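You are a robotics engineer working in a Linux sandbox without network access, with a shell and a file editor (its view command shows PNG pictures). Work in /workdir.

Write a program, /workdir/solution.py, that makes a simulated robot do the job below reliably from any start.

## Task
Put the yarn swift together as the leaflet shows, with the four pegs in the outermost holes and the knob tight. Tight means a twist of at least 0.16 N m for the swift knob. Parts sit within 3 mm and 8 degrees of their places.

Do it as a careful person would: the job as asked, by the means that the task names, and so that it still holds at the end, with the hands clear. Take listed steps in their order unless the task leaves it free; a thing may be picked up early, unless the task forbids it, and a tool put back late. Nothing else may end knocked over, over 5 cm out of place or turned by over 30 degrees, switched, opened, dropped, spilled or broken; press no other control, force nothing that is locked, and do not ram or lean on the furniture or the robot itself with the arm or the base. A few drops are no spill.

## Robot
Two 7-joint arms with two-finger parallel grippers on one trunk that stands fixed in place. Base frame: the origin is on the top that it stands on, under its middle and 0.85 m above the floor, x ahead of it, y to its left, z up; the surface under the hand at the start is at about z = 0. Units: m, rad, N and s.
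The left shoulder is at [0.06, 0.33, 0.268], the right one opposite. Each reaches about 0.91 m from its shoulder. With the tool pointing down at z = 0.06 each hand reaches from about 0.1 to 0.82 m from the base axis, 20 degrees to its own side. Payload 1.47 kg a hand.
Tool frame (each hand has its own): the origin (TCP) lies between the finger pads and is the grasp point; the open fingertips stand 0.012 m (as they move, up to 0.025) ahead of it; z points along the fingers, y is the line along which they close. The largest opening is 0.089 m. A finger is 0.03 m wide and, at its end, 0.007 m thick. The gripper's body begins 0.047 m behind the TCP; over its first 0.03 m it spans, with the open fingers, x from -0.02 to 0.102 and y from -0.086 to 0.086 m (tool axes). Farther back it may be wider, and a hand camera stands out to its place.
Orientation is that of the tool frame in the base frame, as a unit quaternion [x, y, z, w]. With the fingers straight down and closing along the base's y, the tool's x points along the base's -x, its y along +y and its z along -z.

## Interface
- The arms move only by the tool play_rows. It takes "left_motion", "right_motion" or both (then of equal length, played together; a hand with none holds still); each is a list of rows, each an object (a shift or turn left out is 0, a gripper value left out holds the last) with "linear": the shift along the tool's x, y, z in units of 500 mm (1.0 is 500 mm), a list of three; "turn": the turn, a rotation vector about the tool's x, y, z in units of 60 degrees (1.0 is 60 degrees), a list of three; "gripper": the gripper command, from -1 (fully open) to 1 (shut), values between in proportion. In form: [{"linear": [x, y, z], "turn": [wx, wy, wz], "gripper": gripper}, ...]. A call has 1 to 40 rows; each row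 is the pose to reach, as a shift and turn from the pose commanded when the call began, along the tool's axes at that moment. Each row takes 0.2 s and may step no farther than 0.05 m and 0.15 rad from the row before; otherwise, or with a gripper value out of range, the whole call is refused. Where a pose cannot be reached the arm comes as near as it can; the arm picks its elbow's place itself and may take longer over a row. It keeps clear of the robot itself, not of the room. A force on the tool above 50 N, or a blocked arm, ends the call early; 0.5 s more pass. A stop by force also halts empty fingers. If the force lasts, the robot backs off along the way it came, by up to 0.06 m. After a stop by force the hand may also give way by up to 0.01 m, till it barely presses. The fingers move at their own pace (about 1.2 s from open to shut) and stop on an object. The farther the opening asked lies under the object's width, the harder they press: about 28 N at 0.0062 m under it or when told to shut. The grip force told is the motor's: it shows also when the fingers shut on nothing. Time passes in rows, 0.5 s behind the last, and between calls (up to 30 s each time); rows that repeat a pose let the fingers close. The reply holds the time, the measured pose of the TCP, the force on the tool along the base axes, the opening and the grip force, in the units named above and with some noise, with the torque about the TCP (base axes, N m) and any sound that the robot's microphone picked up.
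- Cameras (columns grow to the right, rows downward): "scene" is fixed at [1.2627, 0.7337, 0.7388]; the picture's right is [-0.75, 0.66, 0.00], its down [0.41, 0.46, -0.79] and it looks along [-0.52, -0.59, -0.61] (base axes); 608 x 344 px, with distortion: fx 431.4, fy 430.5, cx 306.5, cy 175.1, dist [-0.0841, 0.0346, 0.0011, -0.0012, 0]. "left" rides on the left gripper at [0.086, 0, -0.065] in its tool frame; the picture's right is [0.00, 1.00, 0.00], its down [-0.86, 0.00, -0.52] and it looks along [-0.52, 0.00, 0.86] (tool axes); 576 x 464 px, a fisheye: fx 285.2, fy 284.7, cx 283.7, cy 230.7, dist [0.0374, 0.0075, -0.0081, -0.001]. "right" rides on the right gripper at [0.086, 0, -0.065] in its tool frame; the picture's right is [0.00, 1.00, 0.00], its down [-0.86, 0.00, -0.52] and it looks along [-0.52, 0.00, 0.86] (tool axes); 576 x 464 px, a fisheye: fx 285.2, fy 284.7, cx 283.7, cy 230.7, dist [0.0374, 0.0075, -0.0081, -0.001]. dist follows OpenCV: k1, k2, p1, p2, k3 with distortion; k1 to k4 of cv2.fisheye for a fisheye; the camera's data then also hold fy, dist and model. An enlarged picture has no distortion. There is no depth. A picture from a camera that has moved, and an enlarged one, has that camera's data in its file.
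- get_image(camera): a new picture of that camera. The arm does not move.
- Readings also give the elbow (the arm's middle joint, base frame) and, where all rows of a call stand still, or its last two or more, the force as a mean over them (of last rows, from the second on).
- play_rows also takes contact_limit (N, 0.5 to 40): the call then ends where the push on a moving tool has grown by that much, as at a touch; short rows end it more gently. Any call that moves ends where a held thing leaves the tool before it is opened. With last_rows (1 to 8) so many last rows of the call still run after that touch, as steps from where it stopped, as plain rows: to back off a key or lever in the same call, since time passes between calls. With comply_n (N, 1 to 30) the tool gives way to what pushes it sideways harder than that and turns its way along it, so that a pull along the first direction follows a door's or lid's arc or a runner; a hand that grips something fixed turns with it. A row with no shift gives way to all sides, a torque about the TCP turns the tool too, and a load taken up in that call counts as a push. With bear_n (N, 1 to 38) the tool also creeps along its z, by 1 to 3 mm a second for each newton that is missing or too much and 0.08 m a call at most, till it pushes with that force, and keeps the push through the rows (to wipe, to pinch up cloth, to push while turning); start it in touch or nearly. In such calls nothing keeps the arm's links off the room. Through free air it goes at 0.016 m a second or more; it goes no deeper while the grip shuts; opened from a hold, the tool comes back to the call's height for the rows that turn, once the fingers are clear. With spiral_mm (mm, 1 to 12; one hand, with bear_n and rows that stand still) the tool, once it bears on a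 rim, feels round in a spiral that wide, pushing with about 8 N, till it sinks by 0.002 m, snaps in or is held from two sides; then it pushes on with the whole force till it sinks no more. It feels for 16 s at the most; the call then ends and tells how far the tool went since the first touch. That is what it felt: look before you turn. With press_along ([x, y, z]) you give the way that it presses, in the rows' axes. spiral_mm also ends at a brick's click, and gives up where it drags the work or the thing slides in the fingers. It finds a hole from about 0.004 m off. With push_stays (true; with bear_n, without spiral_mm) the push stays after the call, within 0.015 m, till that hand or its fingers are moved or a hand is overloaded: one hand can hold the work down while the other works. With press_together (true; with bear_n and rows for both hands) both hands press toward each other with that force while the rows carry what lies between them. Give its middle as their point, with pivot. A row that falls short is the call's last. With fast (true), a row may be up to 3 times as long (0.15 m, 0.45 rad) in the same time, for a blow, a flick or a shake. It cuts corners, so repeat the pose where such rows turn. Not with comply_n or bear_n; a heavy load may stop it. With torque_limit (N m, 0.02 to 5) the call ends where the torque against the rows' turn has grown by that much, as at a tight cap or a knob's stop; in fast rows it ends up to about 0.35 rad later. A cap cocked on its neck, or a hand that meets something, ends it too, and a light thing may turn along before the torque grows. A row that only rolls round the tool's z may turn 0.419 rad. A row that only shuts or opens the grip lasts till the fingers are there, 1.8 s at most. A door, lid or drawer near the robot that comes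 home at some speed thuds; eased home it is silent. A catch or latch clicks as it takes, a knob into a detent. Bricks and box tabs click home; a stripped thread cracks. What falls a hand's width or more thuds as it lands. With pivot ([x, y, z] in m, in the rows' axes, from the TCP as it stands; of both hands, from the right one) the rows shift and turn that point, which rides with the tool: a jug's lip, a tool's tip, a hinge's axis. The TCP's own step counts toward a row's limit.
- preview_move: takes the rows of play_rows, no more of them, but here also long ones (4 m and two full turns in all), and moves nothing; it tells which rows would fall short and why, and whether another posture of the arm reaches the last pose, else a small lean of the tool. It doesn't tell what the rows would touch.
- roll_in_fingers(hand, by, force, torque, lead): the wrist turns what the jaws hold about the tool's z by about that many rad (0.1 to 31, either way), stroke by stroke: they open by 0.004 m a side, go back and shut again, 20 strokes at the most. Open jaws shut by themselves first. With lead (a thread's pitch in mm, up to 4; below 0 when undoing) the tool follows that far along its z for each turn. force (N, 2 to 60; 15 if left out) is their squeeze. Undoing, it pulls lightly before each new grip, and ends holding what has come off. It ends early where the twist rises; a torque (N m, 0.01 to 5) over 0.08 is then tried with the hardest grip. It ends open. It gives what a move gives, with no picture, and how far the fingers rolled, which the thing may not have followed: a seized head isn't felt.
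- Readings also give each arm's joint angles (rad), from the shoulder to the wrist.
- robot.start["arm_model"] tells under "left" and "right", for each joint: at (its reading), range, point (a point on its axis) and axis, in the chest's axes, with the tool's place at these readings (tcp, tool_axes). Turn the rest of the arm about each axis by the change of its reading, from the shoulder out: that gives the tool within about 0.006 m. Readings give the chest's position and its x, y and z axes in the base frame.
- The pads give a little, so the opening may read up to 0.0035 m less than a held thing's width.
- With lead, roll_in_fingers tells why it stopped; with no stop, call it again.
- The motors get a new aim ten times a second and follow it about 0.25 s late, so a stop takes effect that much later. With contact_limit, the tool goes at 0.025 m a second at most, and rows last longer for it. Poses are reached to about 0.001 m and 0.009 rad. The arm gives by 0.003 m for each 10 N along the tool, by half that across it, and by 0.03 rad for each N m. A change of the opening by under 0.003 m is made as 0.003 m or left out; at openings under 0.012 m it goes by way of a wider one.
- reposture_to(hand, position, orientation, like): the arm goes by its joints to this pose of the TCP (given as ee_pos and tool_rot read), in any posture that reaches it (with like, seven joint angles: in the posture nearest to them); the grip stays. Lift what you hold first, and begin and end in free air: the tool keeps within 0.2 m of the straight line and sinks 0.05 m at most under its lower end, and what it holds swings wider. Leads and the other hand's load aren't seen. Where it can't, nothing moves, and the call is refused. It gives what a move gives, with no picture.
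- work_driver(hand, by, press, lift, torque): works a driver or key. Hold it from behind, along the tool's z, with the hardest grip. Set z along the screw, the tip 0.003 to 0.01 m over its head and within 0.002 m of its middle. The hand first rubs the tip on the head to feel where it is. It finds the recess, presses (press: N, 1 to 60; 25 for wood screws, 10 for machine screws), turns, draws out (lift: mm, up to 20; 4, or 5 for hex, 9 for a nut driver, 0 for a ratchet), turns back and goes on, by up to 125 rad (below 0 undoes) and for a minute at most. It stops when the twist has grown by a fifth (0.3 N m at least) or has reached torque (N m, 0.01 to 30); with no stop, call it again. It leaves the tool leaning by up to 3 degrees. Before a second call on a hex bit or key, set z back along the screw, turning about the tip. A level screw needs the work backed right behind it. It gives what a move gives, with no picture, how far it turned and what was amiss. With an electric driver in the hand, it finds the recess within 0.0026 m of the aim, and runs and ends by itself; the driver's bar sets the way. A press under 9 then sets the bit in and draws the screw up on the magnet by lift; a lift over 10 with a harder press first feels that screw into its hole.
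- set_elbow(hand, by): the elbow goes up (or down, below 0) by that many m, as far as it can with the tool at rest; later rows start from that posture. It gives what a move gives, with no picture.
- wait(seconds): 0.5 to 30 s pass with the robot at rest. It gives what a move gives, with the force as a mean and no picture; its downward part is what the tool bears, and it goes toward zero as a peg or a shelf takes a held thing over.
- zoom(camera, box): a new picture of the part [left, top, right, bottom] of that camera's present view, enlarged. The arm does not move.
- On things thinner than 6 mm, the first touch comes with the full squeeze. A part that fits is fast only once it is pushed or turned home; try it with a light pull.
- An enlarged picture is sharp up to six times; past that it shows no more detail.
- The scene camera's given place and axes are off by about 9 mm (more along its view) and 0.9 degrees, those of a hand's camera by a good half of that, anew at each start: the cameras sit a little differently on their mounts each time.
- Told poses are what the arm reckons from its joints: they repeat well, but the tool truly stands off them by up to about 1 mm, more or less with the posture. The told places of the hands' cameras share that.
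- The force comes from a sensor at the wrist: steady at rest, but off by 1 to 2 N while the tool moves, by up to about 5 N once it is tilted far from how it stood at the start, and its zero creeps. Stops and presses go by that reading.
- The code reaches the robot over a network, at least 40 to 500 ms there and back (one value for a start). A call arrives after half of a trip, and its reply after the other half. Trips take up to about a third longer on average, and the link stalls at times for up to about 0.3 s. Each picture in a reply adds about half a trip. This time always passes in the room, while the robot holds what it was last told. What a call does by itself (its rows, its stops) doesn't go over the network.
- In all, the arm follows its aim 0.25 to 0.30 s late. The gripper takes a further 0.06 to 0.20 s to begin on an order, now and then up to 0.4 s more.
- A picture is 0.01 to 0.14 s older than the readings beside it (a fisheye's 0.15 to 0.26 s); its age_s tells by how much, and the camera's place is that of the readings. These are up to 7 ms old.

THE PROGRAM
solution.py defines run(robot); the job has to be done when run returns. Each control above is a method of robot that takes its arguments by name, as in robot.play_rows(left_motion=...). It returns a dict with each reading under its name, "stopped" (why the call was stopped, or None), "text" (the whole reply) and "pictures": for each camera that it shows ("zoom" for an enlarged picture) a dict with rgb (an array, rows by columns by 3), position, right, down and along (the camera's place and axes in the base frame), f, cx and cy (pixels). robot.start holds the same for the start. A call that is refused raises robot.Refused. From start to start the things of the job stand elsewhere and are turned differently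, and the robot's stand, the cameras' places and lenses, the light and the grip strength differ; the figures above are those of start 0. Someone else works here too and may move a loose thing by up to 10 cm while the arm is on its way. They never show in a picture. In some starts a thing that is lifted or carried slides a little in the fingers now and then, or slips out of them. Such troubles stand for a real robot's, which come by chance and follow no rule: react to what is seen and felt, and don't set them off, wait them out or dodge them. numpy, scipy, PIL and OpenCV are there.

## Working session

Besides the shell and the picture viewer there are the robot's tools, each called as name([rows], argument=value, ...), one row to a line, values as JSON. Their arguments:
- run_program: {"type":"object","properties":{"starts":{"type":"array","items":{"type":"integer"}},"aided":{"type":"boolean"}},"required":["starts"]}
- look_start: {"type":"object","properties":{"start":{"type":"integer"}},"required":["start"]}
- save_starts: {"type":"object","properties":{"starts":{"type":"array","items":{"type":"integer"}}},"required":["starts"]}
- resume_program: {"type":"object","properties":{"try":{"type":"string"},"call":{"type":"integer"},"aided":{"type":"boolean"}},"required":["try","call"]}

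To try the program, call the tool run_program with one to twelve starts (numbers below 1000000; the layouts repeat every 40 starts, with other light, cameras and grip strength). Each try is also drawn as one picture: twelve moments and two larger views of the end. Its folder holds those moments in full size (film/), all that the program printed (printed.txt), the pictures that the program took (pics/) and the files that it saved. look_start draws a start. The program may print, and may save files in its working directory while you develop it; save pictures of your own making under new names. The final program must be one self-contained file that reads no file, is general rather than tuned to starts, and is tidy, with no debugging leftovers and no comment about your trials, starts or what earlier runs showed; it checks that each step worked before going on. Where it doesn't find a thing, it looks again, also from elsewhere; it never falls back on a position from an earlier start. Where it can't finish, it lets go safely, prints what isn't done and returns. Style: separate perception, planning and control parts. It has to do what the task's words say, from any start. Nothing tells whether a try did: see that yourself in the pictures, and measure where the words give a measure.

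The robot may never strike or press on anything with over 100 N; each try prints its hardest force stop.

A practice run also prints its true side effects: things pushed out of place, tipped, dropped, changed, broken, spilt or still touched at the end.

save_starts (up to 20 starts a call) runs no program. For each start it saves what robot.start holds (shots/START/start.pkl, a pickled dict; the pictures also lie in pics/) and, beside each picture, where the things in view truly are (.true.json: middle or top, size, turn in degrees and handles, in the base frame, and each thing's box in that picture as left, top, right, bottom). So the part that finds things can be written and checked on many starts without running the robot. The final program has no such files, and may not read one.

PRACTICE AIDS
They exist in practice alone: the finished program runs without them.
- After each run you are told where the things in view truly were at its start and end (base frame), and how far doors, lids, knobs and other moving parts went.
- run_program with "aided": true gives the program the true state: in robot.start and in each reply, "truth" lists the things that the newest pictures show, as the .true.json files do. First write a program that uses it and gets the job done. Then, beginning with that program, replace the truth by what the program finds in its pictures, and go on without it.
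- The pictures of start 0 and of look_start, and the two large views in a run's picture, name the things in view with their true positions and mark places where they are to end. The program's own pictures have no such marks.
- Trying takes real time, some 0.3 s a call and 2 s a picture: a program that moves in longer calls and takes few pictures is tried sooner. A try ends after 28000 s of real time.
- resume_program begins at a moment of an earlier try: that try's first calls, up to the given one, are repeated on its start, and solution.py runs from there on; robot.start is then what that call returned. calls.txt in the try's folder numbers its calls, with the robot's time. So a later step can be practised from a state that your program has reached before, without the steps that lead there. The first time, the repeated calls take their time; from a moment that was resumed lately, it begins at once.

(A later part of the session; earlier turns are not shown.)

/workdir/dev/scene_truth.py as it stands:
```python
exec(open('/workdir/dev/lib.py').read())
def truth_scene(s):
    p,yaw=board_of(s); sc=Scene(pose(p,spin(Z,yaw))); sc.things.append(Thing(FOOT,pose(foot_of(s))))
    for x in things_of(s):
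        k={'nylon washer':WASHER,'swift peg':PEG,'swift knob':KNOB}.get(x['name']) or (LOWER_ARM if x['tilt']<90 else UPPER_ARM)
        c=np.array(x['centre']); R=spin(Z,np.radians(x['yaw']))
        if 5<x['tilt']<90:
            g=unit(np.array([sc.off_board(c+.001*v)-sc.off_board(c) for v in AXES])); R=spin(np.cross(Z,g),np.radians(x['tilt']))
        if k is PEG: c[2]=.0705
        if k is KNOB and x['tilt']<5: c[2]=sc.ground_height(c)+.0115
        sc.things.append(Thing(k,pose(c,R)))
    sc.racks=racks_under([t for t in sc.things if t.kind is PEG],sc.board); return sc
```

```bash
cd /workdir && cat src/e_plan.py
```

```text
# ======================================================================================
# Planning: arm postures
# ======================================================================================

SIDES = ('left', 'right')
DOWN = np.diag([-1.0, 1.0, -1.0])       # the tool's axes with the fingers straight down
ELBOW_OUT = np.radians(22)              # the preferred lean of the elbow, away from the other arm


class Arm:
    """The kinematics and the bulk of one arm."""

    def __init__(self, start, side):
        model = start['arm_model'][side]
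        chest = pose(start['chest position'], np.array(start['chest axes']).T)
        self.outward = 1.0 if side == 'left' else -1.0
        self.rest = np.array(model['at'])
        self.low, self.high = np.array(model['range']).T
        self.points = place(chest, np.array(model['point']))
        self.axes = unit(np.array(model['axis']) @ axes(chest).T)
        self.rest_tool = chest @ pose(model['tcp'], Rotation.from_matrix(np.array(model['tool_axes']).T).as_matrix())
        self.shoulder, _, upper, elbow, wrist, _, flange = self.points
        inward = -0.075 * self.outward * self.axes[1]
        bulk = [(1, self.shoulder + inward, self.shoulder + 0.3 * (upper - self.shoulder) + inward, 2, 0.06),
                (1, self.shoulder, upper, 4, 0.06), (3, elbow, elbow + 0.07 * self.outward * self.axes[3], 2, 0.058),
                (3, elbow, wrist, 6, 0.062), (5, flange, flange - 0.05 * self.axes[6] * np.sign(
                    self.axes[6] @ axis(self.rest_tool, 2)), 2, 0.048)]
        self.carrier = np.concatenate([[joint] * count for joint, _, _, count, _ in bulk])
        self.centres = np.concatenate([np.linspace(a, b, count) for _, a, b, count, _ in bulk])
        self.radii = np.concatenate([[radius] * count for *_, count, radius in bulk])

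    def frames(self, q):
        """For each joint, the motion of the link behind it from where it is at the model's readings."""
        T, out = pose(), []
        for j in range(7):
            turn = spin(self.axes[j], q[..., j] - self.rest[j])
            T = T @ pose(self.points[j] - turn @ self.points[j], turn)
            out.append(T)
        return np.stack(out, -3)

    def tool(self, q):
        return self.frames(q)[..., 6, :, :] @ self.rest_tool

    def spheres(self, q, carried):
        """Centres and radii of the spheres that cover the links and, after them, what the tool carries."""
        frames = self.frames(q)
        links = frames[..., self.carrier, :, :]
        centres = rotate(axes(links), self.centres) + origin(links)
        tool = frames[..., 6, :, :] @ self.rest_tool
        return np.concatenate([centres, place(tool, carried[:, :3])], -2), np.concatenate([self.radii, carried[:, 3]])

    def postures(self, tools, samples=88):
        """Inverse kinematics, by stepping through the last joint: (tool index, joint angles, elbow lean, stretch)."""
        a, (S, _, _, E, W, _, F) = self.axes, self.points
        index = np.repeat(np.arange(len(tools)), samples)
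        d7 = np.tile(np.linspace(self.low[6] + 0.05, self.high[6] - 0.05, samples) - self.rest[6], len(tools))
        motion, back = (tools @ inverse(self.rest_tool))[index], spin(a[6], -d7)
        reach = rotate(axes(motion), back @ (W - F) + F) + origin(motion) - S
        u, v = W - E, S - E
        across = length(np.cross(u, a[3])) * length(np.cross(v, a[3]))
        cos4 = (u @ u + v @ v - 2 * (u @ a[3]) * (v @ a[3]) - dot(reach, reach)) / (2 * across)
        index, d7, R6, reach, cos4 = (x[np.abs(cos4) < 1] for x in (index, d7, axes(motion) @ back, reach, cos4))
        fold = angle_about(a[3], u, v)
        d4 = fold - np.sign(fold) * np.arccos(cos4)
        R4, line = spin(a[3], d4), unit(reach)
        aim = swing(R4 @ u - v, line)
        a5, a6 = aim @ R4 @ a[4], R6 @ a[5]
        along = dot(a5, line) * dot(a6, line)
        cosine, sine = dot(a5, a6) - along, dot(np.cross(line, a5), a6)
        ratio = (a[4] @ a[5] - along) / np.maximum(np.hypot(cosine, sine), 1e-9)
        R3 = spin(line, np.arctan2(sine, cosine) + [[1], [-1]] * np.arccos(np.clip(ratio, -1, 1))) @ aim
        lean = -self.outward * angle_about(line, Z, R3 @ -v)
        branch, keep = np.nonzero((np.abs(ratio) < 1) & (np.abs(lean - ELBOW_OUT) < 0.9))
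        R3, lean = R3[branch, keep], lean[branch, keep]
        upper, wrist = R3 @ a[2], (R3 @ R4[keep]).swapaxes(1, 2) @ R6[keep]
        d1 = angle_about(a[0], a[1], np.array([1, -1])[:, None, None] * np.cross(a[0], upper))
        d2 = angle_about(a[1], a[2], rotate(spin(a[0], -d1), upper))
        d3 = angle_about(a[2], a[1], spin(a[1], -d2) @ spin(a[0], -d1) @ R3 @ a[1])
        d5 = angle_about(a[4], a[5], wrist @ a[5])
        d6 = angle_about(a[5], a[4], spin(a[4], -d5) @ wrist @ a[4])
        middle = (self.low + self.high) / 2
        q = wrap(np.stack(np.broadcast_arrays(d1, d2, d3, d4[keep], d5, d6, d7[keep]), -1) + self.rest - middle) + middle
        branch, good = np.nonzero(np.all((q > self.low + 0.03) & (q < self.high - 0.03), -1))
        return index[keep][good], q[branch, good], lean[good], length(reach[keep][good])


def least_of_each(index, cost, values, count):
    """For each index below count: the value with the least cost, and that cost (inf where there is none)."""
    order = np.argsort(-cost)
    best, least = np.zeros((count, values.shape[1])), np.full(count, np.inf)
    best[index[order]], least[index[order]] = values[order], cost[order]
    return best, least


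def gaps(solids, centres, radii, margin=0.0):
    """For each solid, how near the spheres come to it (over the last axis of spheres)."""
    return np.array([(s.distance(centres, margin) - radii).min(-1) for s in solids] + [np.ones(centres.shape[:-2])])


def sphere_gap(centres, radii, others, other_radii):
    return (length(centres[..., :, None, :] - others[..., None, :, :]) - radii[:, None] - other_radii).min((-1, -2))


def shortfall(gap, wanted):
    """0 where the gap is as wanted or more, 1 where it is shut."""
    return np.maximum(1 - gap / wanted, 0)


def blocked_sight(solids, eyes, target):
    """For each eye, from 0 to 1 or more: how much the solids are in its way to the target."""
    rays = np.linspace(target + 0.02 * unit(eyes - target), eyes, 25, axis=1)
    return shortfall(gaps(solids, rays, 0.0).min(0), 0.018)


def between(a, b, count):
    """Evenly spaced poses from a to b."""
    share = np.linspace(0, 1, count)[:, None]
    turn = rotation_vector(b @ inverse(a))
    return nudged(a, share * np.concatenate([origin(b) - origin(a), turn]))


def backed_off(tools, distance):
    return shifted(tools, -distance * axis(tools, 2))


# ======================================================================================
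# Planning: grasps, placings, viewpoints and routes
# ======================================================================================

COARSE_HAND = np.concatenate([PALM_SPHERES[21:], mm([[0, 35, -20, 35], [0, -35, -20, 35], [0, 0, 5, 25]])])
HOVER, LIFT, RETREAT = 0.07, 0.03, 0.05
RISKY, COLLISION = 25, 100      # the costs of routes


def approach_opening(kind):
    return kind.width + 0.013


def release_opening(kind):
    return kind.width + 0.008


def hand_spheres(*openings):
    return np.concatenate([PALM_SPHERES] + [finger_spheres(opening) for opening in openings])


def part_spheres(kind, hold):
    """Spheres that cover a held part, in the tool frame."""
    half = kind.solids[0].half
    radius = half.min()
    centres = lattice(*[np.linspace(radius - h, h - radius, int(np.ceil(1.2 * (h - radius) / radius)) + 1) for h in half])
    return np.column_stack([place(hold, centres), np.full(len(centres), radius)])


def holds(kind):
    """The ways to hold a part, as its poses in the tool frame; the fingertips end above its underside."""
    out, tip = [], fingertip(kind.width)
    for lean in np.radians(sorted({*kind.leans, *np.negative(kind.leans)}, key=abs)):
        R, low_side = spin(Y, lean) @ DOWN, -np.sign(lean)
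        if kind is PEG:
            out.append(inverse(pose(0.033 * Z - R @ [0, 0, tip - 0.006 - 0.01 * np.cos(lean)], R)))
            continue
        height = kind.grip_span[0] - (R @ [0.0145 * low_side, 0, tip])[2]
        for off_centre in [0.0] if kind in ARMS else mm(0, 4, 8) * low_side if lean else mm(0, 6, -6):
            out.append(inverse(pose(height * Z - level(R @ [off_centre, 0, tip - 0.006]), R)))
    from_below = [hold @ FLIP for hold in out if kind is KNOB and axis(hold, 2)[2] < -0.6]
    return np.array(out + from_below)


def pinched(hold):
    """The hold as closing pads make it: in their middle, with the part's y along theirs."""
    up = unit(axis(hold, 2) * [1, 0, 1])
    return pose(origin(hold) * [1, 0, 1], np.column_stack([np.cross(Y, up), Y, up]))


def seating_tool(kind, seat, hold, near):
    """The tool pose, turned like `near`, that has the held part on its seat."""
    turn = angle_about(axis(seat.pose, 2), axis(seat.pose, 1), axis(near @ hold, 1))
    return seat.pose @ pose(R=spin(Z, np.round(turn / np.pi) * np.pi if kind in ARMS else turn)) @ inverse(hold)


def following(tool, kind, before, after):
    """The tool pose, moved as a part has moved."""
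    R = axes(after) @ axes(before).T if kind in ARMS else swing(axis(before, 2), axis(after, 2))
    return pose(origin(after), R) @ shifted(tool, -origin(before))


def pad_contact(kind, hold):
    """Over what length the pads lie against a part held so."""
    points = place(hold, np.linspace(*kind.grip_span, 30)[:, None] * Z)
    depth = fingertip(kind.width) - PAD_INSET - points[..., 2]
    inside = (np.abs(points[..., 0]) < PAD_HALF_WIDTH) & (depth > 0) & (depth < PAD_LENGTH)
    return inside.mean(-1) * np.ptp(kind.grip_span)


def turns_about(kind, T):
    """The part's pose, turned about its own z in all the ways that it is taken or put."""
    if kind not in ARMS:
        side = np.cross(Z, axis(T, 2)) if abs(axis(T, 2)[2]) < 0.99 else Y
        T = T @ pose(R=spin(Z, angle_about(axis(T, 2), axis(T, 1), side)))
    return T @ pose(R=spin(Z, np.arange(kind.turns) * 2 * np.pi / kind.turns))


@dataclass(eq=False)
class Seat:
    """Where a part belongs: a point on another thing, reached straight down from `depth` above it."""
    base: Thing
    offset: np.ndarray              # the part's middle in the frame of the base
    depth: float
    short: float = 0.0015           # how far above its place the fingers let it go
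    angle: float = 0.0              # the bearing of its x
    across: Thing = None            # an arm that it has to cross at right angles
    slack: float = 0.004            # by how much it may stop above that and still sink home by itself
    tilt: float = 0.0               # about its y
    shallow: bool = False           # so that its height alone does not tell whether it is on

    @property
    def pose(self):
        angle = bearing(axis(self.across.pose, 0)) + np.pi / 2 if self.across else self.angle
        return pose(origin(self.base.pose @ pose(self.offset)), spin(Z, angle) @ spin(Y, self.tilt))

    def bears(self, thing):
        offset = origin(thing.pose) - origin(self.pose)
        return length(level(offset)) < 0.004 and offset[2] < 0.004 and angle_between(axis(thing.pose, 2), Z) < 0.12

    def landmarks(self):
        """Points of the base by which a picture tells where the seat is."""
        if self.base.kind not in ARMS:
            return place(self.base.pose, np.concatenate([ring(0.058, 0.013, 24), ring(0.019, HUB_TOP, 12)]))
        hole = self.offset * X + ARM_HEIGHT / 2 * Z
        return place(self.base.pose, hole + np.concatenate([ring(radius, 0.0, 12) for radius in (0.006, 0.016, 0.035)]))


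@dataclass
class Reach:
    """A tool pose for one hand, and the posture in which the arm comes to it."""
    side: str
    tool: np.ndarray
    posture: np.ndarray
    cost: float = 0.0


@dataclass
class Route:
    """A way to a tool pose: straight to `rise`, by the joints to `over`, then straight on; or straight all the way."""
    cost: float
    postures: np.ndarray
    rise: Reach = None
    over: Reach = None


class Planner:
    def __init__(self, start, scene):
        self.arms = {side: Arm(start, side) for side in SIDES}
        self.scene = scene
        self.shunned = {side: [] for side in SIDES}     # postures that have not worked
        self.trunk = [Solid(pose(0.35 * Z), np.array([0.04, 0.04, 0.35]), True)] + [
            Solid(pose(level(arm.shoulder) + 0.165 * Z), np.array([0.066, 0.066, 0.165]), True) for arm in self.arms.values()]

    def supposing(self, things):
        """A planner for the same table with these things on it."""
        other = copy.copy(self)
        other.scene = Scene(self.scene.board, self.scene.racks, list(things))
        return other

    def exposure(self, side, centres, radii, ceiling):
        """How far the spheres dip below the ceiling away from the board, where nothing is known of the table."""
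        away = np.minimum(self.scene.off_board(centres) - 0.09, length(level(centres - self.arms[side].shoulder)) - 0.15)
        return np.minimum(np.clip(away + radii, 0, 0.1), np.clip(ceiling - centres[..., 2] + radii, 0, 0.1)).max(-1) / 0.1

    def body_gap(self, side, centres, radii):
        """How near the forearm and hand come to the trunk, to their own upper arm and to the table."""
        carrier = self.arms[side].carrier
        near, far = np.sum(carrier == 1), len(carrier) - 5
        outer, outer_radii = centres[..., far:, :], radii[far:]
        own = sphere_gap(outer, outer_radii, centres[..., :near, :], radii[:near])
        trunk = gaps(self.trunk, centres[..., near:, :], radii[near:]).min(0)
        table = (centres[..., near:len(carrier), 2] - radii[near:len(carrier)]).min(-1) - 0.1
        return np.minimum(np.minimum(own, trunk), table + 0.04)

    def nearest(self, side, tools, near):
        """For each tool pose, the posture nearest to the given one, and how far it is."""
        index, q, *_ = self.arms[side].postures(tools)
        return least_of_each(index, np.abs(q - np.broadcast_to(near, (len(tools), 7))[index]).max(1), q, len(tools))

    def easiest(self, side, tools, now, loaded):
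        """For each tool pose, the easiest posture and its cost. A loaded hand had better not turn its wrist over."""
        arm = self.arms[side]
        solutions = arm.postures(tools)
        index, q, lean, stretch = (values[np.abs(solutions[1][:, 2]) < 1.9] for values in solutions)
        centres, radii = arm.spheres(q, COARSE_HAND)
        gap = self.body_gap(side, centres, radii)
        other = level(self.arms[SIDES[side == 'left']].shoulder)
        crowding = Solid(pose(other + 0.25 * Z), np.array([0.085, 0.085, 0.25]), True).distance(centres) - radii
        cost = (((lean - ELBOW_OUT) / 0.45) ** 2 + 3 * shortfall(np.minimum(q - arm.low, arm.high - q).min(1), 0.35) ** 2
                + 2 * (np.maximum(stretch - 0.61, 0) / 0.03) ** 2 + 3 * (np.abs(q[:, 4]) > 1.75)
< truncated lines 299-397 >
...min(filter(None, options), key=lambda reach: reach.cost, default=None)

    def turning_grasp(self, angle, joints, bias):
        """A tool pose astride an arm of the cross, from which the hand can lead it round by the angle."""
        arms, options = [part for part in self.scene.cross() if part.kind in ARMS], []
        for arm, end, side in itertools.product(arms, (0.11, -0.11), SIDES):
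            pieces = turned_about(arm.pose @ pose(end * X), origin(arm.pose), [0, angle / 2, angle])
            (tools, cost, postures), *later = (self.grasps(Thing(arm.kind, T), side, joints[side], None, arms) for T in pieces)
            cost = cost + bias[side] + sum(np.where(np.abs(q - postures).max(-1) < 1.2, c, np.inf) for _, c, q in later)
            options.append(cheapest(side, tools, cost, postures))
        return min(filter(None, options), key=lambda reach: reach.cost, default=None)

    def put(self, thing, seat, side, now, hold):
        return cheapest(side, *self.placings(thing, seat, side, now, hold[None], loaded=True))

    def viewpoint(self, target, distance, side, now, mount, avoid=(), subject=None):
        """The best tool pose for looking down on the target, from another side than the places to avoid."""
        yaw, tilt, across, up = np.radians(lattice(np.arange(0, 360, 30), [0, 15, 30], [-22, 0, 22], [0, 22])).T
        R = spin(Z, yaw) @ spin(Y, tilt) @ DOWN
        sight = rotate(R @ axes(mount), unit(np.stack([np.tan(across), -np.tan(up), np.ones_like(up)], -1)))
        eyes = target - distance * sight
        tools = pose(eyes - R @ origin(mount), R)
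        solids, spheres = self.scene.solids(), hand_spheres(FULL_OPENING)
        room = gaps(solids + self.scene.ground(), place(tools, spheres[:, :3]), spheres[:, 3]).min(0)
        cost = np.where(room > 0.025, 6 * angle_between(sight, -Z) ** 2, np.inf)
        if subject:
            cost += 8 * blocked_sight(self.scene.solids([subject, *self.scene.of(FOOT)]), eyes, target)
        for eye in avoid:
            cost += 8 * shortfall(angle_between(eyes - target, eye - target), 0.6)
        return cheapest(side, tools, *self.rate(side, tools, cost, [tools], now))

    def raised(self, side, tool, posture, height):
        """The tool brought up to the height, and in toward the shoulder as far as its reach needs; with its posture."""
        if tool[2, 3] >= height:
            return tool, posture
        inward = unit(level(self.arms[side].shoulder - origin(tool)))
        tools = shifted(tool, (height - tool[2, 3]) * Z + np.array([0, 0.015, 0.03, 0.06, 0.1, 0.15])[:, None] * inward)
        postures, change = self.nearest(side, tools, posture)
        best = np.argmin(change + 0.25 * np.arange(len(tools)))
        return (tools[best], postures[best]) if change[best] < 1.6 else (tool, posture)

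    def path_cost(self, side, postures, spheres, solids, wanted, tools=None):
        """The risk of going through these postures; with tools, the hand follows those poses exactly."""
        centres, radii = self.arms[side].spheres(postures, spheres)
        if tools is not None:
            centres[:, -len(spheres):] = place(tools, spheres[:, :3])
        moving = len(self.arms[side].carrier) - 5
        room = gaps(solids + self.scene.ground(), centres[:, moving:], radii[moving:]).min(0)
        room = room - min(room[0], room[-1], 0) * (tools is not None)
        body = self.body_gap(side, centres, radii)
        return (10 * shortfall(room.min(), wanted) + COLLISION * (room.min() < -0.001)
                + 10 * shortfall(body.min() - min(body[0], 0), 0.02) + 3 * self.exposure(side, centres, radii, 0.32).mean())

    def route(self, tool, posture, goal, spheres, without=()):
        """The safest way from the tool pose and posture to the goal."""
        side, solids, found = goal.side, self.scene.solids(without), []
        if length(origin(goal.tool) - origin(tool)) < 0.15 and np.abs(goal.posture - posture).max() < 0.6:
            way = np.linspace(posture, goal.posture, 12)
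            found.append(Route(self.path_cost(side, way, spheres, solids, 0.008, between(tool, goal.tool, 12)) - 1, way))
        for height in (0.0, 0.17, 0.21, 0.25, 0.3, 0.36):
            up, up_posture = self.raised(side, tool, posture, height)
            over, over_posture = self.raised(side, goal.tool, goal.posture, height)
            legs = [np.linspace(a, b, count) for a, b, count in
                    ((posture, up_posture, 8), (up_posture, over_posture, 30), (over_posture, goal.posture, 8))]
            cost = (self.path_cost(side, legs[1], spheres, solids, 0.03) + 5 * height
                    + 0.3 * self.path_cost(side, legs[0], spheres, solids, 0.003, between(tool, up, 8))
                    + 0.3 * self.path_cost(side, legs[2], spheres, solids, 0.003, between(over, goal.tool, 8)))
            found.append(Route(cost, np.concatenate(legs), Reach(side, up, up_posture), Reach(side, over, over_posture)))
        return min(found, key=lambda route: route.cost)

    def sidestep(self, side, tool, posture, spheres, without):
        """A level step out from under whatever keeps the hand's load from rising; None if there is none."""
        solids = self.scene.solids(without)
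        tools = shifted(tool, np.concatenate([ring(radius, 0.0, 12) for radius in (0.03, 0.06, 0.09, 0.13)]))
        paths = np.array([np.concatenate([between(tool, T, 6), between(T, shifted(T, 0.1 * Z), 8)]) for T in tools])
        room = gaps(solids, place(paths, spheres[:, :3]), spheres[:, 3]).min(0)
        cost = 10 * shortfall(room[:, 1:].min(1), 0.015) + 10 * length(origin(tools) - origin(tool))
        postures, change = self.nearest(side, tools, posture)
        return cheapest(side, tools, np.where((room[:, 1:].min(1) > 0) & (change < 1), cost, np.inf), postures)

    def lookout(self, reach, thing, seat, lens, spheres, avoid):
        """A place over the seat, near the reach and away from those to avoid, from which the camera sees the seat.

        The lens is a view in the tool frame that has the gripper and its load masked.
        """
        steps = mm(0, 12, -12, 25, -25, 50, -50, 75, -75)
        offsets = lattice(steps, steps, seat.depth + mm(14, 35)) @ spin(Z, bearing(axis(reach.tool, 1))).T
        ways = shifted(reach.tool, offsets[:, None] - np.linspace(0, 1, 4)[:, None] * level(offsets)[:, None])
        tools = ways[:, 0]
        room = gaps(self.scene.solids([thing]), place(ways, spheres[:, :3]), spheres[:, 3]).min((0, 2))
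        shown = lens.sees(place(inverse(tools), seat.landmarks())).mean(1)
        postures, change = self.nearest(reach.side, tools, reach.posture)
        cost = 6 * shortfall(room, 0.01) + 8 * shortfall(shown, 0.8) + change + 25 * length(offsets)
        for place_before in avoid:
            cost += 4 * shortfall(length(origin(tools) - place_before), 0.04)
        return cheapest(reach.side, tools, np.where((change < 1.2) & (room > 0), cost, np.inf), postures)

    def arm_gap(self, side, postures, spheres, other_postures):
        """For each posture of the other arm, how near this arm comes to it; its shoulder counts as farther away."""
        other = self.arms[SIDES[side == 'left']]
        centres, radii = self.arms[side].spheres(postures[::3], spheres)
        others, other_radii = other.spheres(other_postures, COARSE_HAND)
        allowance = 0.07 * (np.arange(len(other_radii)) < np.sum(other.carrier == 1) - 1)
        return sphere_gap(centres.reshape(-1, 3), np.tile(radii, len(centres)), others, other_radii - allowance)

    def parking(self, side, now, other_postures, other_spheres):
        """A high posture before the arm's own shoulder, turned outward as far as the other arm's work needs."""
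        arm = self.arms[side]
        out, yaw = np.radians(lattice(np.arange(0, 101, 20), np.arange(0, 360, 45))).T
        tools = pose(level(arm.shoulder) + 0.33 * heading(arm.outward * out) + 0.37 * Z, spin(Z, yaw) @ DOWN)
        cost, postures = self.rate(side, tools, 1.5 * out, [tools], now)
        room = self.arm_gap(SIDES[side == 'left'], other_postures, other_spheres, postures)
        return cheapest(side, tools, cost + 20 * shortfall(room, 0.12), postures)


def cheapest(side, tools, cost, postures):
    best = np.unravel_index(np.argmin(cost), cost.shape)
    return Reach(side, tools[best], postures[best], cost[best]) if np.isfinite(cost[best]) else None


# ======================================================================================
# Planning: the places of the parts
# ======================================================================================

def spindle_seat(foot, kind, underside, **more):
    """The seat of a part that goes over the spindle till its underside is that high above the foot's sole."""
    return Seat(foot, (underside + kind.height / 2) * Z, SPINDLE_TOP - underside, **more)


def lower_arm_seat(foot, angle):
    return spindle_seat(foot, LOWER_ARM, CROSS_BOTTOM, angle=angle)


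def upper_arm_seat(foot, lower):
    """The fingers meet the lower arm when the notches are half way into each other; from there it sinks by itself."""
    return spindle_seat(foot, UPPER_ARM, CROSS_BOTTOM, short=ARM_HEIGHT / 2 + 0.0005, across=lower)


def knob_seat(foot):
    return spindle_seat(foot, KNOB, SPINDLE_TOP - KNOB_SEAT, short=-0.003, slack=0.0065, shallow=True)


def peg_seats(arms):
    height = ARM_HEIGHT / 2 + PEG_LENGTH / 2 - TENON
    return [Seat(arm, end * HOLES[-1] * X + height * Z, TENON, slack=0.007) for arm in arms for end in (1, -1)]


def round_about(tool, radius, count):
    """Tool poses on a level ring round this one."""
    across = spin(Z, bearing(axis(tool, 1)) + np.pi / 2)
    return [shifted(tool, across @ spot) for spot in ring(radius, 0.0, count)]


def turned_about(tool, point, angles):
    """The tool pose, turned by each of the angles about the upright through the point."""
    return [pose(point, spin(Z, angle)) @ shifted(tool, -point) for angle in angles]


def laid_cross(foot, angle):
    lower = Thing(LOWER_ARM, lower_arm_seat(foot, angle).pose)
    return [lower, Thing(UPPER_ARM, upper_arm_seat(foot, lower).pose)]


def cross_angle(planner, foot, arms, later, joints, bias):
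    """The bearing for the lower arm that leaves the most room for the arms, their holes and the parts taken later."""
    angles = np.radians(np.arange(0, 180, 7.5))
    crosses = [laid_cross(foot, angle) for angle in angles]
    others = planner.scene.solids([foot, *arms]) + planner.trunk
    spheres = np.array([np.concatenate([part_spheres(arm.kind, arm.pose) for arm in cross]) for cross in crosses])
    total = 60 * shortfall(gaps(others, spheres[..., :3], spheres[..., 3]).min(0), 0.035) ** 2
    column = Solid(arms[1].pose, arms[1].solids()[0].half + Z)         # the upper arm has to come up past the lower one
    lower = spheres[:, :spheres.shape[1] // 2]
    total += 100 * shortfall(gaps([column], lower[..., :3], lower[..., 3]).min(0), 0.025) ** 2
    for thing in [arms[1], *later]:
        tools, cost = planner.best_grasps(thing, joints, bias, 40)
        paths, hand = planner.grasp_paths(tools), hand_spheres(approach_opening(thing.kind))
        for i, cross in enumerate(crosses if len(cost) else ()):
            solids = [solid for arm in cross if arm.kind is not thing.kind for solid in arm.solids()]
            hindrance = np.min(cost + planner.crowding(paths, hand, solids)) - cost.min()
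            total[i] += min(hindrance, 6 if thing.kind in (WASHER, KNOB) else 30)
    bare = planner.supposing(thing for thing in planner.scene.things if thing not in arms)

    def strain(i):
        steps = [(LOWER_ARM, lower_arm_seat(foot, angles[i])), (UPPER_ARM, upper_arm_seat(foot, crosses[i][0]))]
        steps += [(PEG, seat) for seat in peg_seats(crosses[i])]
        return sum(min(40, *(bare.placings(Thing(kind, seat.pose), seat, side, joints[side], holds(kind)[:7:3])[1].min() + bias[side]
                             for side in SIDES)) for kind, seat in steps)

    return angles[min(np.argsort(total)[:6], key=lambda i: total[i] + 0.5 * strain(i))]


def free_spots(scene, thing, count):
    """Points on the board, near the thing, that have room round them; the best first."""
    spots = scene.spots(0.02, -0.025)
    low, high = (gaps(scene.solids([thing]), spots[:, None] + height * Z, 0.0).min(0) for height in (0.012, 0.07))
    cost = 20 * shortfall(low, 0.06) ** 2 + 20 * shortfall(high, 0.14) ** 2 + 3 * length(spots - origin(thing.pose))
    cost, best = np.where(low > 0.022, cost, np.inf), []
    while len(best) < count and np.isfinite(cost.min()):
        best.append(spots[cost.argmin()])
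        cost[length(spots - best[-1]) < 0.1] = np.inf
    return best


def spare_seat(planner, thing, seat, joints, bias, to_come=()):
    """A free place on the board where the thing can be set down on its way to its seat; None if there is none.

    A knob that lies on its head is laid on its side there if it can be. The place keeps away from things to come.
    """
    others = [other for other in planner.scene.things if other is not thing]
    rests, options = [(thing.kind.height / 2, 0.0, 0.0)], []
    if thing.kind is KNOB and axis(thing.pose, 2)[2] < -0.5:
        rests = [(KNOB_HEIGHT / 2, np.pi, 0.0)] + [(0.018, -1.7, angle) for angle in np.arange(8) * np.pi / 4]
    for spot in free_spots(planner.supposing([*others, *to_come]).scene, thing, 3):
        for height, tilt, angle in rests:
            spare = Seat(Thing(HOLE, pose(spot)), height * Z, 0.0, 0.0005, angle, tilt=tilt)
            moved, there = Thing(thing.kind, spare.pose), planner.pick(thing, spare, joints, bias)
            if there:
                onward = planner.supposing([moved, *others]).pick(moved, seat, joints, bias)
                options.append((there.cost + (onward.cost if onward else 100), spare))
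    return min(options, key=lambda option: option[0])[1] if options else None


def freeing_turn(planner, thing, seat, joints, bias):
    """The least turn of the cross that lets a hand get at the thing; None if there is none."""
    cross, (foot,) = planner.scene.cross(), planner.scene.of(FOOT)
    others = [other for other in planner.scene.things if other not in cross]
    solids = planner.scene.solids([*planner.scene.fitted, foot]) + planner.trunk
    for angle in np.radians([12, -12, 22, -22, 32, -32, 45, -45]) if cross else ():
        sweep = [turned_about(part.pose, origin(foot.pose), np.linspace(0, angle, 9)) for part in cross]
        spheres = np.concatenate([part_spheres(part.kind, T) for part, poses in zip(cross, sweep) for T in poses[1:]])
        turned = planner.supposing(others + [Thing(part.kind, poses[-1]) for part, poses in zip(cross, sweep)])
        if gaps(solids, spheres[:, :3], spheres[:, 3]).min() < 0.012:
            continue
        if len(turned.best_grasps(thing, joints, bias, 1)[1]) if thing.kind is KNOB else turned.pick(thing, seat, joints, bias):
            return angle
    return None
```

```bash
cd /workdir && sed -n 296,400p src/e_plan.py
```

```text
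        crowding = Solid(pose(other + 0.25 * Z), np.array([0.085, 0.085, 0.25]), True).distance(centres) - radii
        cost = (((lean - ELBOW_OUT) / 0.45) ** 2 + 3 * shortfall(np.minimum(q - arm.low, arm.high - q).min(1), 0.35) ** 2
                + 2 * (np.maximum(stretch - 0.61, 0) / 0.03) ** 2 + 3 * (np.abs(q[:, 4]) > 1.75)
                + 6 * shortfall(gap, 0.05) ** 2 + 6 * shortfall(crowding.min(1), 0.06) ** 2
                + 3 * self.exposure(side, centres, radii, 0.3) + 8 * loaded * (np.abs(q[:, 4] - now[4]) > 2))
        for failed in self.shunned[side]:
            cost += 8 * shortfall(np.abs(q - failed).max(1), 0.7)
        return least_of_each(index, np.where(gap > 0.005, cost, np.inf), q, len(tools))

    def crowding(self, paths, spheres, solids):
        """The cost of how near the hand comes to things along each path of tool poses; inf where it touches."""
        cost, middle = np.full(len(paths), np.inf), origin(paths).mean((0, 1))
        live = gaps(self.scene.ground(), place(paths[:, 0], spheres[:, :3]), spheres[:, 3]).min(0) > 0
        centres = place(paths[live], spheres[:, :3])
        room = gaps([s for s in solids if s.distance(middle) < 0.22], centres, spheres[:, 3], 0.0015).min(-1)
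        cost[live] = np.where(room > 0, (0.008 / (np.abs(room) + 0.004)) ** 2, np.inf).sum(0)
        return cost

    def rate(self, side, tools, cost, stops, now, loaded=False):
        """Adds the arm's cost to that of each tool pose; the arm comes from stops[0] and passes the others."""
        cost, postures = cost.copy(), np.zeros((len(tools), 7))
        live = np.flatnonzero(np.isfinite(cost))
        if len(live):
            q, strain = self.easiest(side, tools[live], now, loaded)
            cost[live] += strain
            live, q = live[np.isfinite(strain)], q[np.isfinite(strain)]
        for stop in stops[::-1] if len(live) else ():
            postures[live], change = self.nearest(side, stop[live], q)
            cost[live] += np.where(change < 0.9, change, np.inf)
        return cost + 0.25 * np.abs(postures - now).max(1), postures

    def grasp_paths(self, tools):
        return np.stack([backed_off(tools, d) for d in np.linspace(0, HOVER, 5)] + [shifted(tools, LIFT * Z)], 1)

    def clear_of_ground(self, thing, tools):
        """The tool poses, raised as far as needed for the fingers to close over what the thing lies on."""
        spheres = hand_spheres(approach_opening(thing.kind), thing.kind.width)
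        under = [s for s in self.scene.solids([thing]) if s.pose[2, 3] + s.half[2] < thing.pose[2, 3] - thing.kind.height / 3]
        depth = gaps(self.scene.ground() + under, place(tools, spheres[:, :3]), spheres[:, 3]).min(0)
        return shifted(tools, np.clip(0.0008 - depth, 0, 0.02)[:, None] * Z)

    def grasps(self, thing, side, now, ways=None, without=()):
        """Tool poses that take the thing, with their costs and postures; a row for each way to hold it."""
        kind, solids = thing.kind, self.scene.solids([thing, *without])
        ways = holds(kind) if ways is None else ways
        frames = turns_about(kind, thing.pose)
        tools = (frames[None] @ inverse(ways)[:, None]).reshape(-1, 4, 4)
        spheres = hand_spheres(approach_opening(kind), kind.width)
        tools = self.clear_of_ground(thing, tools)
        contact = pad_contact(kind, inverse(tools) @ thing.pose)
        cost = np.where(contact > 0.0025, 0.008 / (contact + 1e-6), np.inf) + 1.5 * angle_between(axis(tools, 2), -Z)
        live = np.isfinite(cost) & (axis(tools, 2)[:, 2] < -0.3)
        cost[~live] = np.inf
        if live.any():
            eyes = origin(backed_off(tools[live], HOVER) @ pose(EYE))
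            cost[live] += self.crowding(self.grasp_paths(tools[live]), spheres, solids)
            cost[live] += 3 * blocked_sight(solids, eyes, origin(thing.pose)) ** 2
        cost, postures = self.rate(side, tools, cost, [backed_off(tools, HOVER), shifted(tools, LIFT * Z)], now)
        return [x.reshape(len(ways), len(frames), *x.shape[1:]) for x in (tools, cost, postures)]

    def best_grasps(self, thing, joints, bias, count):
        """The easiest few grasps of the thing by either hand: their tool poses and costs."""
        rated = {side: self.grasps(thing, side, joints[side]) for side in SIDES}
        tools = np.concatenate([rated[side][0].reshape(-1, 4, 4) for side in SIDES])
        cost = np.concatenate([rated[side][1].ravel() + bias[side] for side in SIDES])
        best = np.argsort(cost)[:min(count, np.isfinite(cost).sum())]
        return tools[best], cost[best]

    def placings(self, thing, seat, side, now, ways, loaded=False):
        """Tool poses that set the held thing on its seat, with their costs and postures; a row for each hold."""
        kind = thing.kind
        frames = turns_about(kind, shifted(seat.pose, seat.short * Z))
        tools = (frames[None] @ inverse(ways)[:, None]).reshape(-1, 4, 4)
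        lean = angle_between(axis(tools, 2), -Z)
        above = shifted(tools, (seat.depth + 0.02) * Z)
        paths = np.stack([tools, shifted(tools, seat.depth / 2 * Z), above, backed_off(tools, RETREAT / 2),
                          backed_off(tools, RETREAT)], 1)
        cost = self.crowding(paths, hand_spheres(release_opening(kind)), self.scene.solids([thing])) + 1.5 * lean
        cost, postures = self.rate(side, tools, cost, [above, backed_off(tools, RETREAT)], now, loaded)
        return [x.reshape(len(ways), len(frames), *x.shape[1:]) for x in (tools, cost, postures)]

    def pick(self, thing, seat, joints, bias):
        """The best grasp of the thing from which the same hand can bring it to its seat; None if there is none."""
        best = None
        for side in sorted(bias, key=bias.get):
            if best is not None and best.cost < bias[side] + 3:
                break
            tools, cost, postures = self.grasps(thing, side, joints[side])
            usable = np.isfinite(cost).any(1)
            if usable.any():
                onward = self.placings(thing, seat, side, joints[side], holds(thing.kind)[usable])[1]
                cost[usable] += onward.min(1)[:, None] + bias[side]
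                best = min(filter(None, [best, cheapest(side, tools, cost, postures)]), key=lambda r: r.cost, default=None)
        return best

    def screwing_grasp(self, knob, joints, bias):
        """An upright grasp of the knob that leaves the wrist room to turn."""
        options = []
        for side in SIDES:
            tools, cost, postures = self.grasps(Thing(KNOB, pose(origin(knob.pose))), side, joints[side], holds(KNOB)[:1], [knob])
            options.append(cheapest(side, tools, cost + bias[side] + 0.3 * np.abs(postures[..., 6]), postures))
        return min(filter(None, options), key=lambda reach: reach.cost, default=None)

    def turning_grasp(self, angle, joints, bias):
        """A tool pose astride an arm of the cross, from which the hand can lead it round by the angle."""
```

```bash
cd /workdir; ls runs/024_start46 runs/024_start46/film; grep -n "reposture" runs/024_start46/calls.txt | cut -c1-330 | head -20
```

```text
runs/024_start46:
calls.txt
film
film.png
fits.pkl
log.txt
pics
printed.txt
solution.py

runs/024_start46/film:
00_0s.png
01_17s.png
02_29s.png
03_54s.png
04_66s.png
05_109s.png
06_122s.png
07_149s.png
08_175s.png
09_209s.png
10_235s.png
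11_276s.png
7:7 5.4 s reposture_to
8:8 7.2 s reposture_to
32:32 29.2 s reposture_to
39:39 39.3 s reposture_to
51:51 57.4 s reposture_to
80:80 132.5 s reposture_to
83:83 139.8 s reposture_to
84:84 142.4 s reposture_to
86:86 146.6 s reposture_to
100:100 175.2 s reposture_to
101:101 177.7 s reposture_to
115:115 200.1 s reposture_to
131:131 239.2 s reposture_to
144:144 260.9 s reposture_to
```

View /workdir/runs/024_start46/film.png

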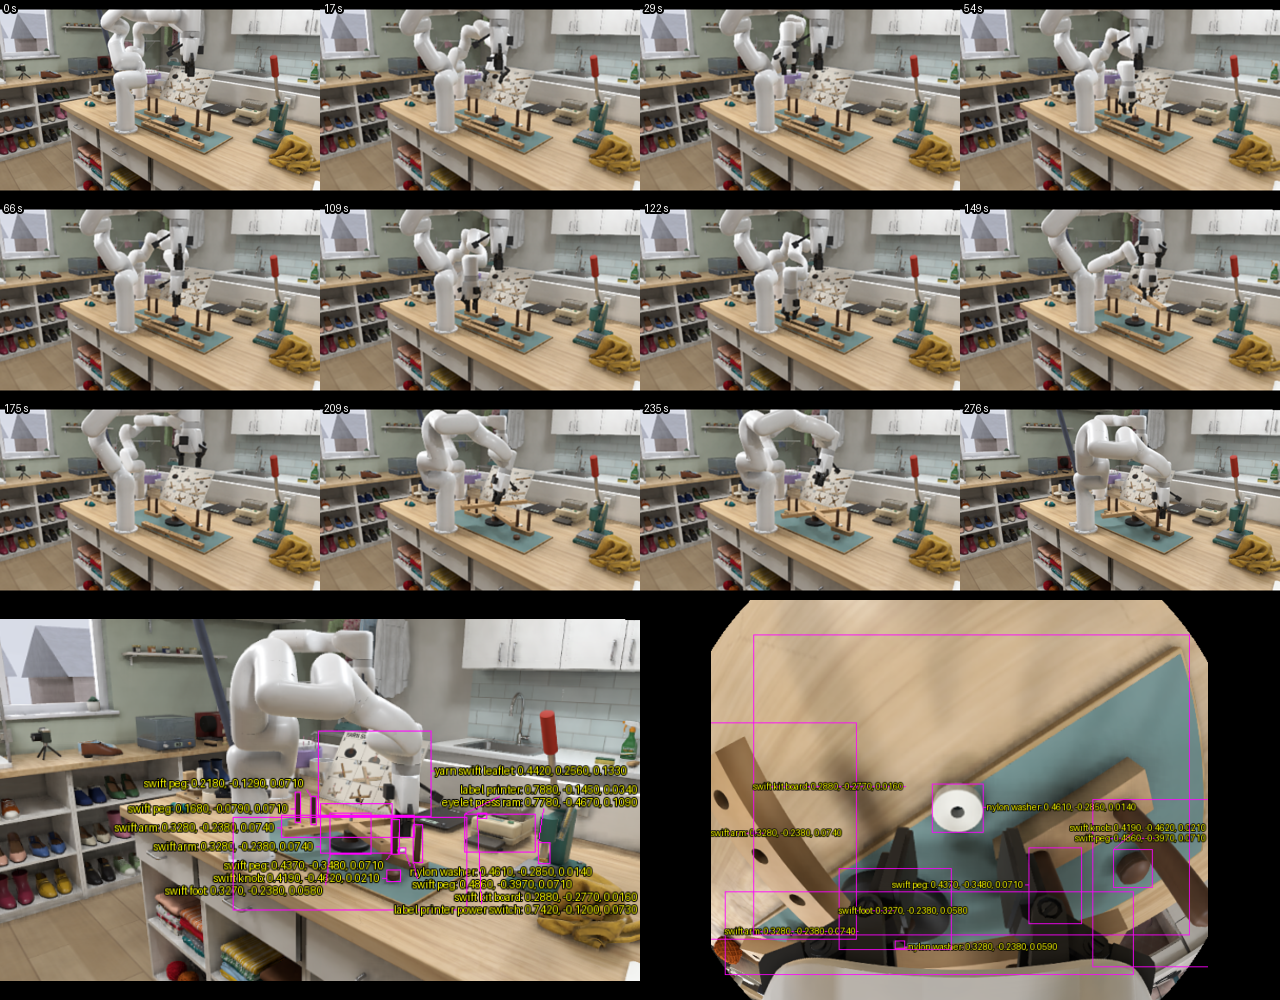

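```bash
cd /workdir && sed -n 128,150p runs/024_start46/calls.txt; cat /tmp/e0.py; cat /tmp/t7.py; grep -h "REFUSED" runs/*/log.txt | cut -c1-100 | sort -k2 | awk '{$1="";print}' | uniq -c; grep -c "REFUSED" runs/*/log.txt | grep -v ":0"; grep -h "leant\|blocked" runs/*/log.txt | cut -c1-220 | tail -20
```

```text
128 222.0 s wait
129 222.2 s zoom
130 235.0 s play_rows
131 239.2 s reposture_to
132 241.0 s play_rows
133 242.4 s play_rows
134 243.7 s wait
135 244.0 s zoom
136 245.4 s play_rows
137 249.8 s play_rows
138 250.1 s zoom
139 251.9 s play_rows
140 253.6 s play_rows
141 254.8 s wait
142 255.1 s zoom
143 258.5 s play_rows
144 260.9 s reposture_to
145 262.4 s play_rows
146 263.5 s play_rows
147 271.5 s play_rows
148 272.9 s play_rows
149 274.9 s play_rows
150 276.2 s wait
def bare_hand(robot, side):
    link = Link(robot); link.robot.start['pictures'] = link.call('get_image', camera=side)['pictures']
    return Hand(link, side)
def tell(h, *names):
    print('at', h.reading('ee_pos') * 1000, h.reading('contact_force'), 'w', h.opening)
    t = h.link.call('get_image', camera=h.side)['truth']; t = t['things'] if isinstance(t, dict) else t
    for x in t:
        if x['name'] in names and length(level(np.array(x['centre']) - origin(h.tool))) < 0.06: print('  ', x['name'], np.array(x['centre']) * 1000)
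def spiral(h, n, mm_):
    t0 = h.link.readings['time']
    r = h.link.call('play_rows', **{h.side + '_motion': [{}]}, bear_n=n, spiral_mm=mm_, press_along=(axes(h.tool).T @ -Z).tolist())
    print('%.1f s' % (r['time'] - t0), [x for x in r['text'].split('\n') if not x.startswith(('left', 'right', 'time', 'chest'))])
exec(open('/workdir/dev/scene_truth.py').read())
import sys
for s in map(int,sys.argv[1:]):
    st=start_of(s); sc=truth_scene(s); P=Planner(st,sc); J={h:np.array(st[h+'_joint angles']) for h in SIDES}; bias={'left':0,'right':3} if s not in B else {'left':3,'right':0}
    foot=sc.things[0]; of=lambda k:[t for t in sc.things if t.kind is k]; arms=of(LOWER_ARM)+of(UPPER_ARM); W=sorted(of(WASHER),key=lambda t:length(origin(t.pose)-origin(foot.pose)))
    t0=time.time(); a=cross_angle(P,foot,arms,W[1:]+of(KNOB)+of(PEG),J,bias); print(s,'angle',np.degrees(a),time.time()-t0)
    def do(t,g):
        t0=time.time(); r=P.pick(t,g,J,bias)
        if r is None: print(t.kind.name,origin(t.pose),'NONE'); t.pose=g.pose; return
        hold=inverse(r.tool)@t.pose; p=P.put(t,g,r.side,r.posture,hold)
        d=lambda T:'yaw %4.0f tilt %3.0f'%(np.degrees(bearing(-axis(T,0))),np.degrees(np.arcsin(axis(T,0)[2])))
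        print('%-8s'%t.kind.name[-8:],origin(t.pose)[:2],r.side,'%.1f'%r.cost,d(r.tool),r.posture,'->',p and (d(p.tool),'%.1f'%p.cost),'%.1fs'%(time.time()-t0)); t.pose=g.pose
    do(W[0],spindle_seat(foot,WASHER,HUB_TOP)); do(arms[0],lower_arm_seat(foot,a)); do(arms[1],upper_arm_seat(foot,arms[0]))
    do(W[1],spindle_seat(foot,WASHER,.075)); do(of(KNOB)[0],spindle_seat(foot,KNOB,SPINDLE_TOP-KNOB_SEAT))
    G=peg_seats(arms); S=P.arms['left'].shoulder
    for t,g in zip(sorted(of(PEG),key=lambda t:length(origin(t.pose)-S)),sorted(G,key=lambda g:length(origin(g.pose)-S))): do(t,g)
     11  REFUSED reposture_to it found no way there; nothing moved
runs/019_start44/log.txt:9
runs/024_start46/log.txt:2
19 step pos=[0.6506, 0.1873, 0.122]  F=[-0.1, 1.6, -0.3] M=[0.02, 0.05, 0.0] w=0.0336 g=27.8 stop=stopped in row 7 (left hand): the force on the tool changed by as much as was asked; the commanded pose now lies on the ro
20 grip pos=[0.6504, 0.1895, 0.1215]  F=[0.0, 0.0, 0.4] M=[-0.01, 0.0, 0.0] w=0.0504 g=0.0 stop=None the left upper arm leant on something, up to 21 N
36 move pos=[0.7002, 0.2636, 0.1955] err=[60.8 66.  -4.5] F=[0.3, -0.1, -1.5] M=[0.03, 0.08, 0.0] w=0.03 g=27.7 stop=stopped in row 5 (left hand): the arm was blocked (upper arm on something outside); the commanded pose 
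38 move pos=[0.6878, 0.2622, 0.1789] err=[48.4 64.6 38.9] F=[-0.2, 0.2, -1.3] M=[0.0, -0.02, 0.0] w=0.03 g=27.7 stop=stopped in row 3 (left hand): the arm was blocked (upper arm on something outside); the commanded pose 
43 step pos=[0.6882, 0.2624, 0.1025]  F=[-0.3, -0.1, 1.3] M=[-0.02, -0.15, -0.01] w=0.03 g=28.1 stop=stopped in row 19 (left hand): the force on the tool changed by as much as was asked; the commanded pose now lies on th
46 move pos=[0.6798, 0.2525, 0.1402] err=[  40.4   54.9 -109.8] F=[0.6, 0.2, 1.4] M=[-0.08, 0.07, 0.0] w=0.0496 g=0.1 stop=stopped in row 3 (left hand): the arm was blocked (upper arm on something outside); the commanded
48 move pos=[0.6673, 0.2818, 0.1283] err=[ 152.3  -58.2 -121.7] F=[0.4, 0.1, 0.3] M=[-0.03, 0.06, 0.0] w=0.0496 g=0.1 stop=stopped in row 3 (left hand): the arm was blocked (upper arm on something outside); the commanded
59 move pos=[0.6186, 0.1671, 0.2049] err=[-6.7  4.8  4.9] F=[0.0, 0.1, 0.5] M=[-0.02, 0.0, 0.0] w=0.0 g=22.5 stop=stopped in row 7 (left hand): the arm was blocked (upper arm on something outside); the commanded pose is 
61 move pos=[0.6235, 0.1567, 0.16] err=[-1.8 -5.6 20. ] F=[0.2, 0.2, 0.2] M=[-0.03, 0.04, 0.01] w=0.0 g=22.7 stop=stopped in row 4 (left hand): the arm was blocked (upper arm on something outside); the commanded pose is 
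66 step pos=[0.6247, 0.1521, 0.0972]  F=[-0.3, 0.0, 0.2] M=[-0.01, -0.06, 0.0] w=0.0 g=23.4 stop=stopped in row 18 (left hand): the arm was blocked (upper arm on something outside); the commanded pose is now the measured
  184    . repo r [0.3588, -0.3001, 0.2097] F [0.0, -0.1, -1.8] w 0.0301  dq 0.06  the right upper arm leant on something, up to 4 N
  140     . repo l [0.2379, -0.2345, 0.3538] F [-1.3, 11.4, -1.0] w 0.0744  dq 1.19 stopped (right hand): the arm was blocked; the commanded pos the right upper arm leant on something, up to 62 N
  140   put !! Trouble the arm did not get there: stopped (right hand): the arm was blocked; the commanded pose is now the measured one
  142     . repo r [0.3698, -0.4427, 0.3697] F [0.1, 0.2, -0.1] w 0.0887  dq 0.01  the right upper arm leant on something, up to 13 N
  143     . play l [0.2393, -0.2342, 0.3589] F [0.0, 8.9, -2.2] w 0.0728   the right upper arm leant on something, up to 10 N
  147     . repo l [0.3888, -0.1976, 0.3595] F [0.0, -0.5, -2.0] w 0.0301  dq 0.09  the right upper arm leant on something, up to 8 N
```

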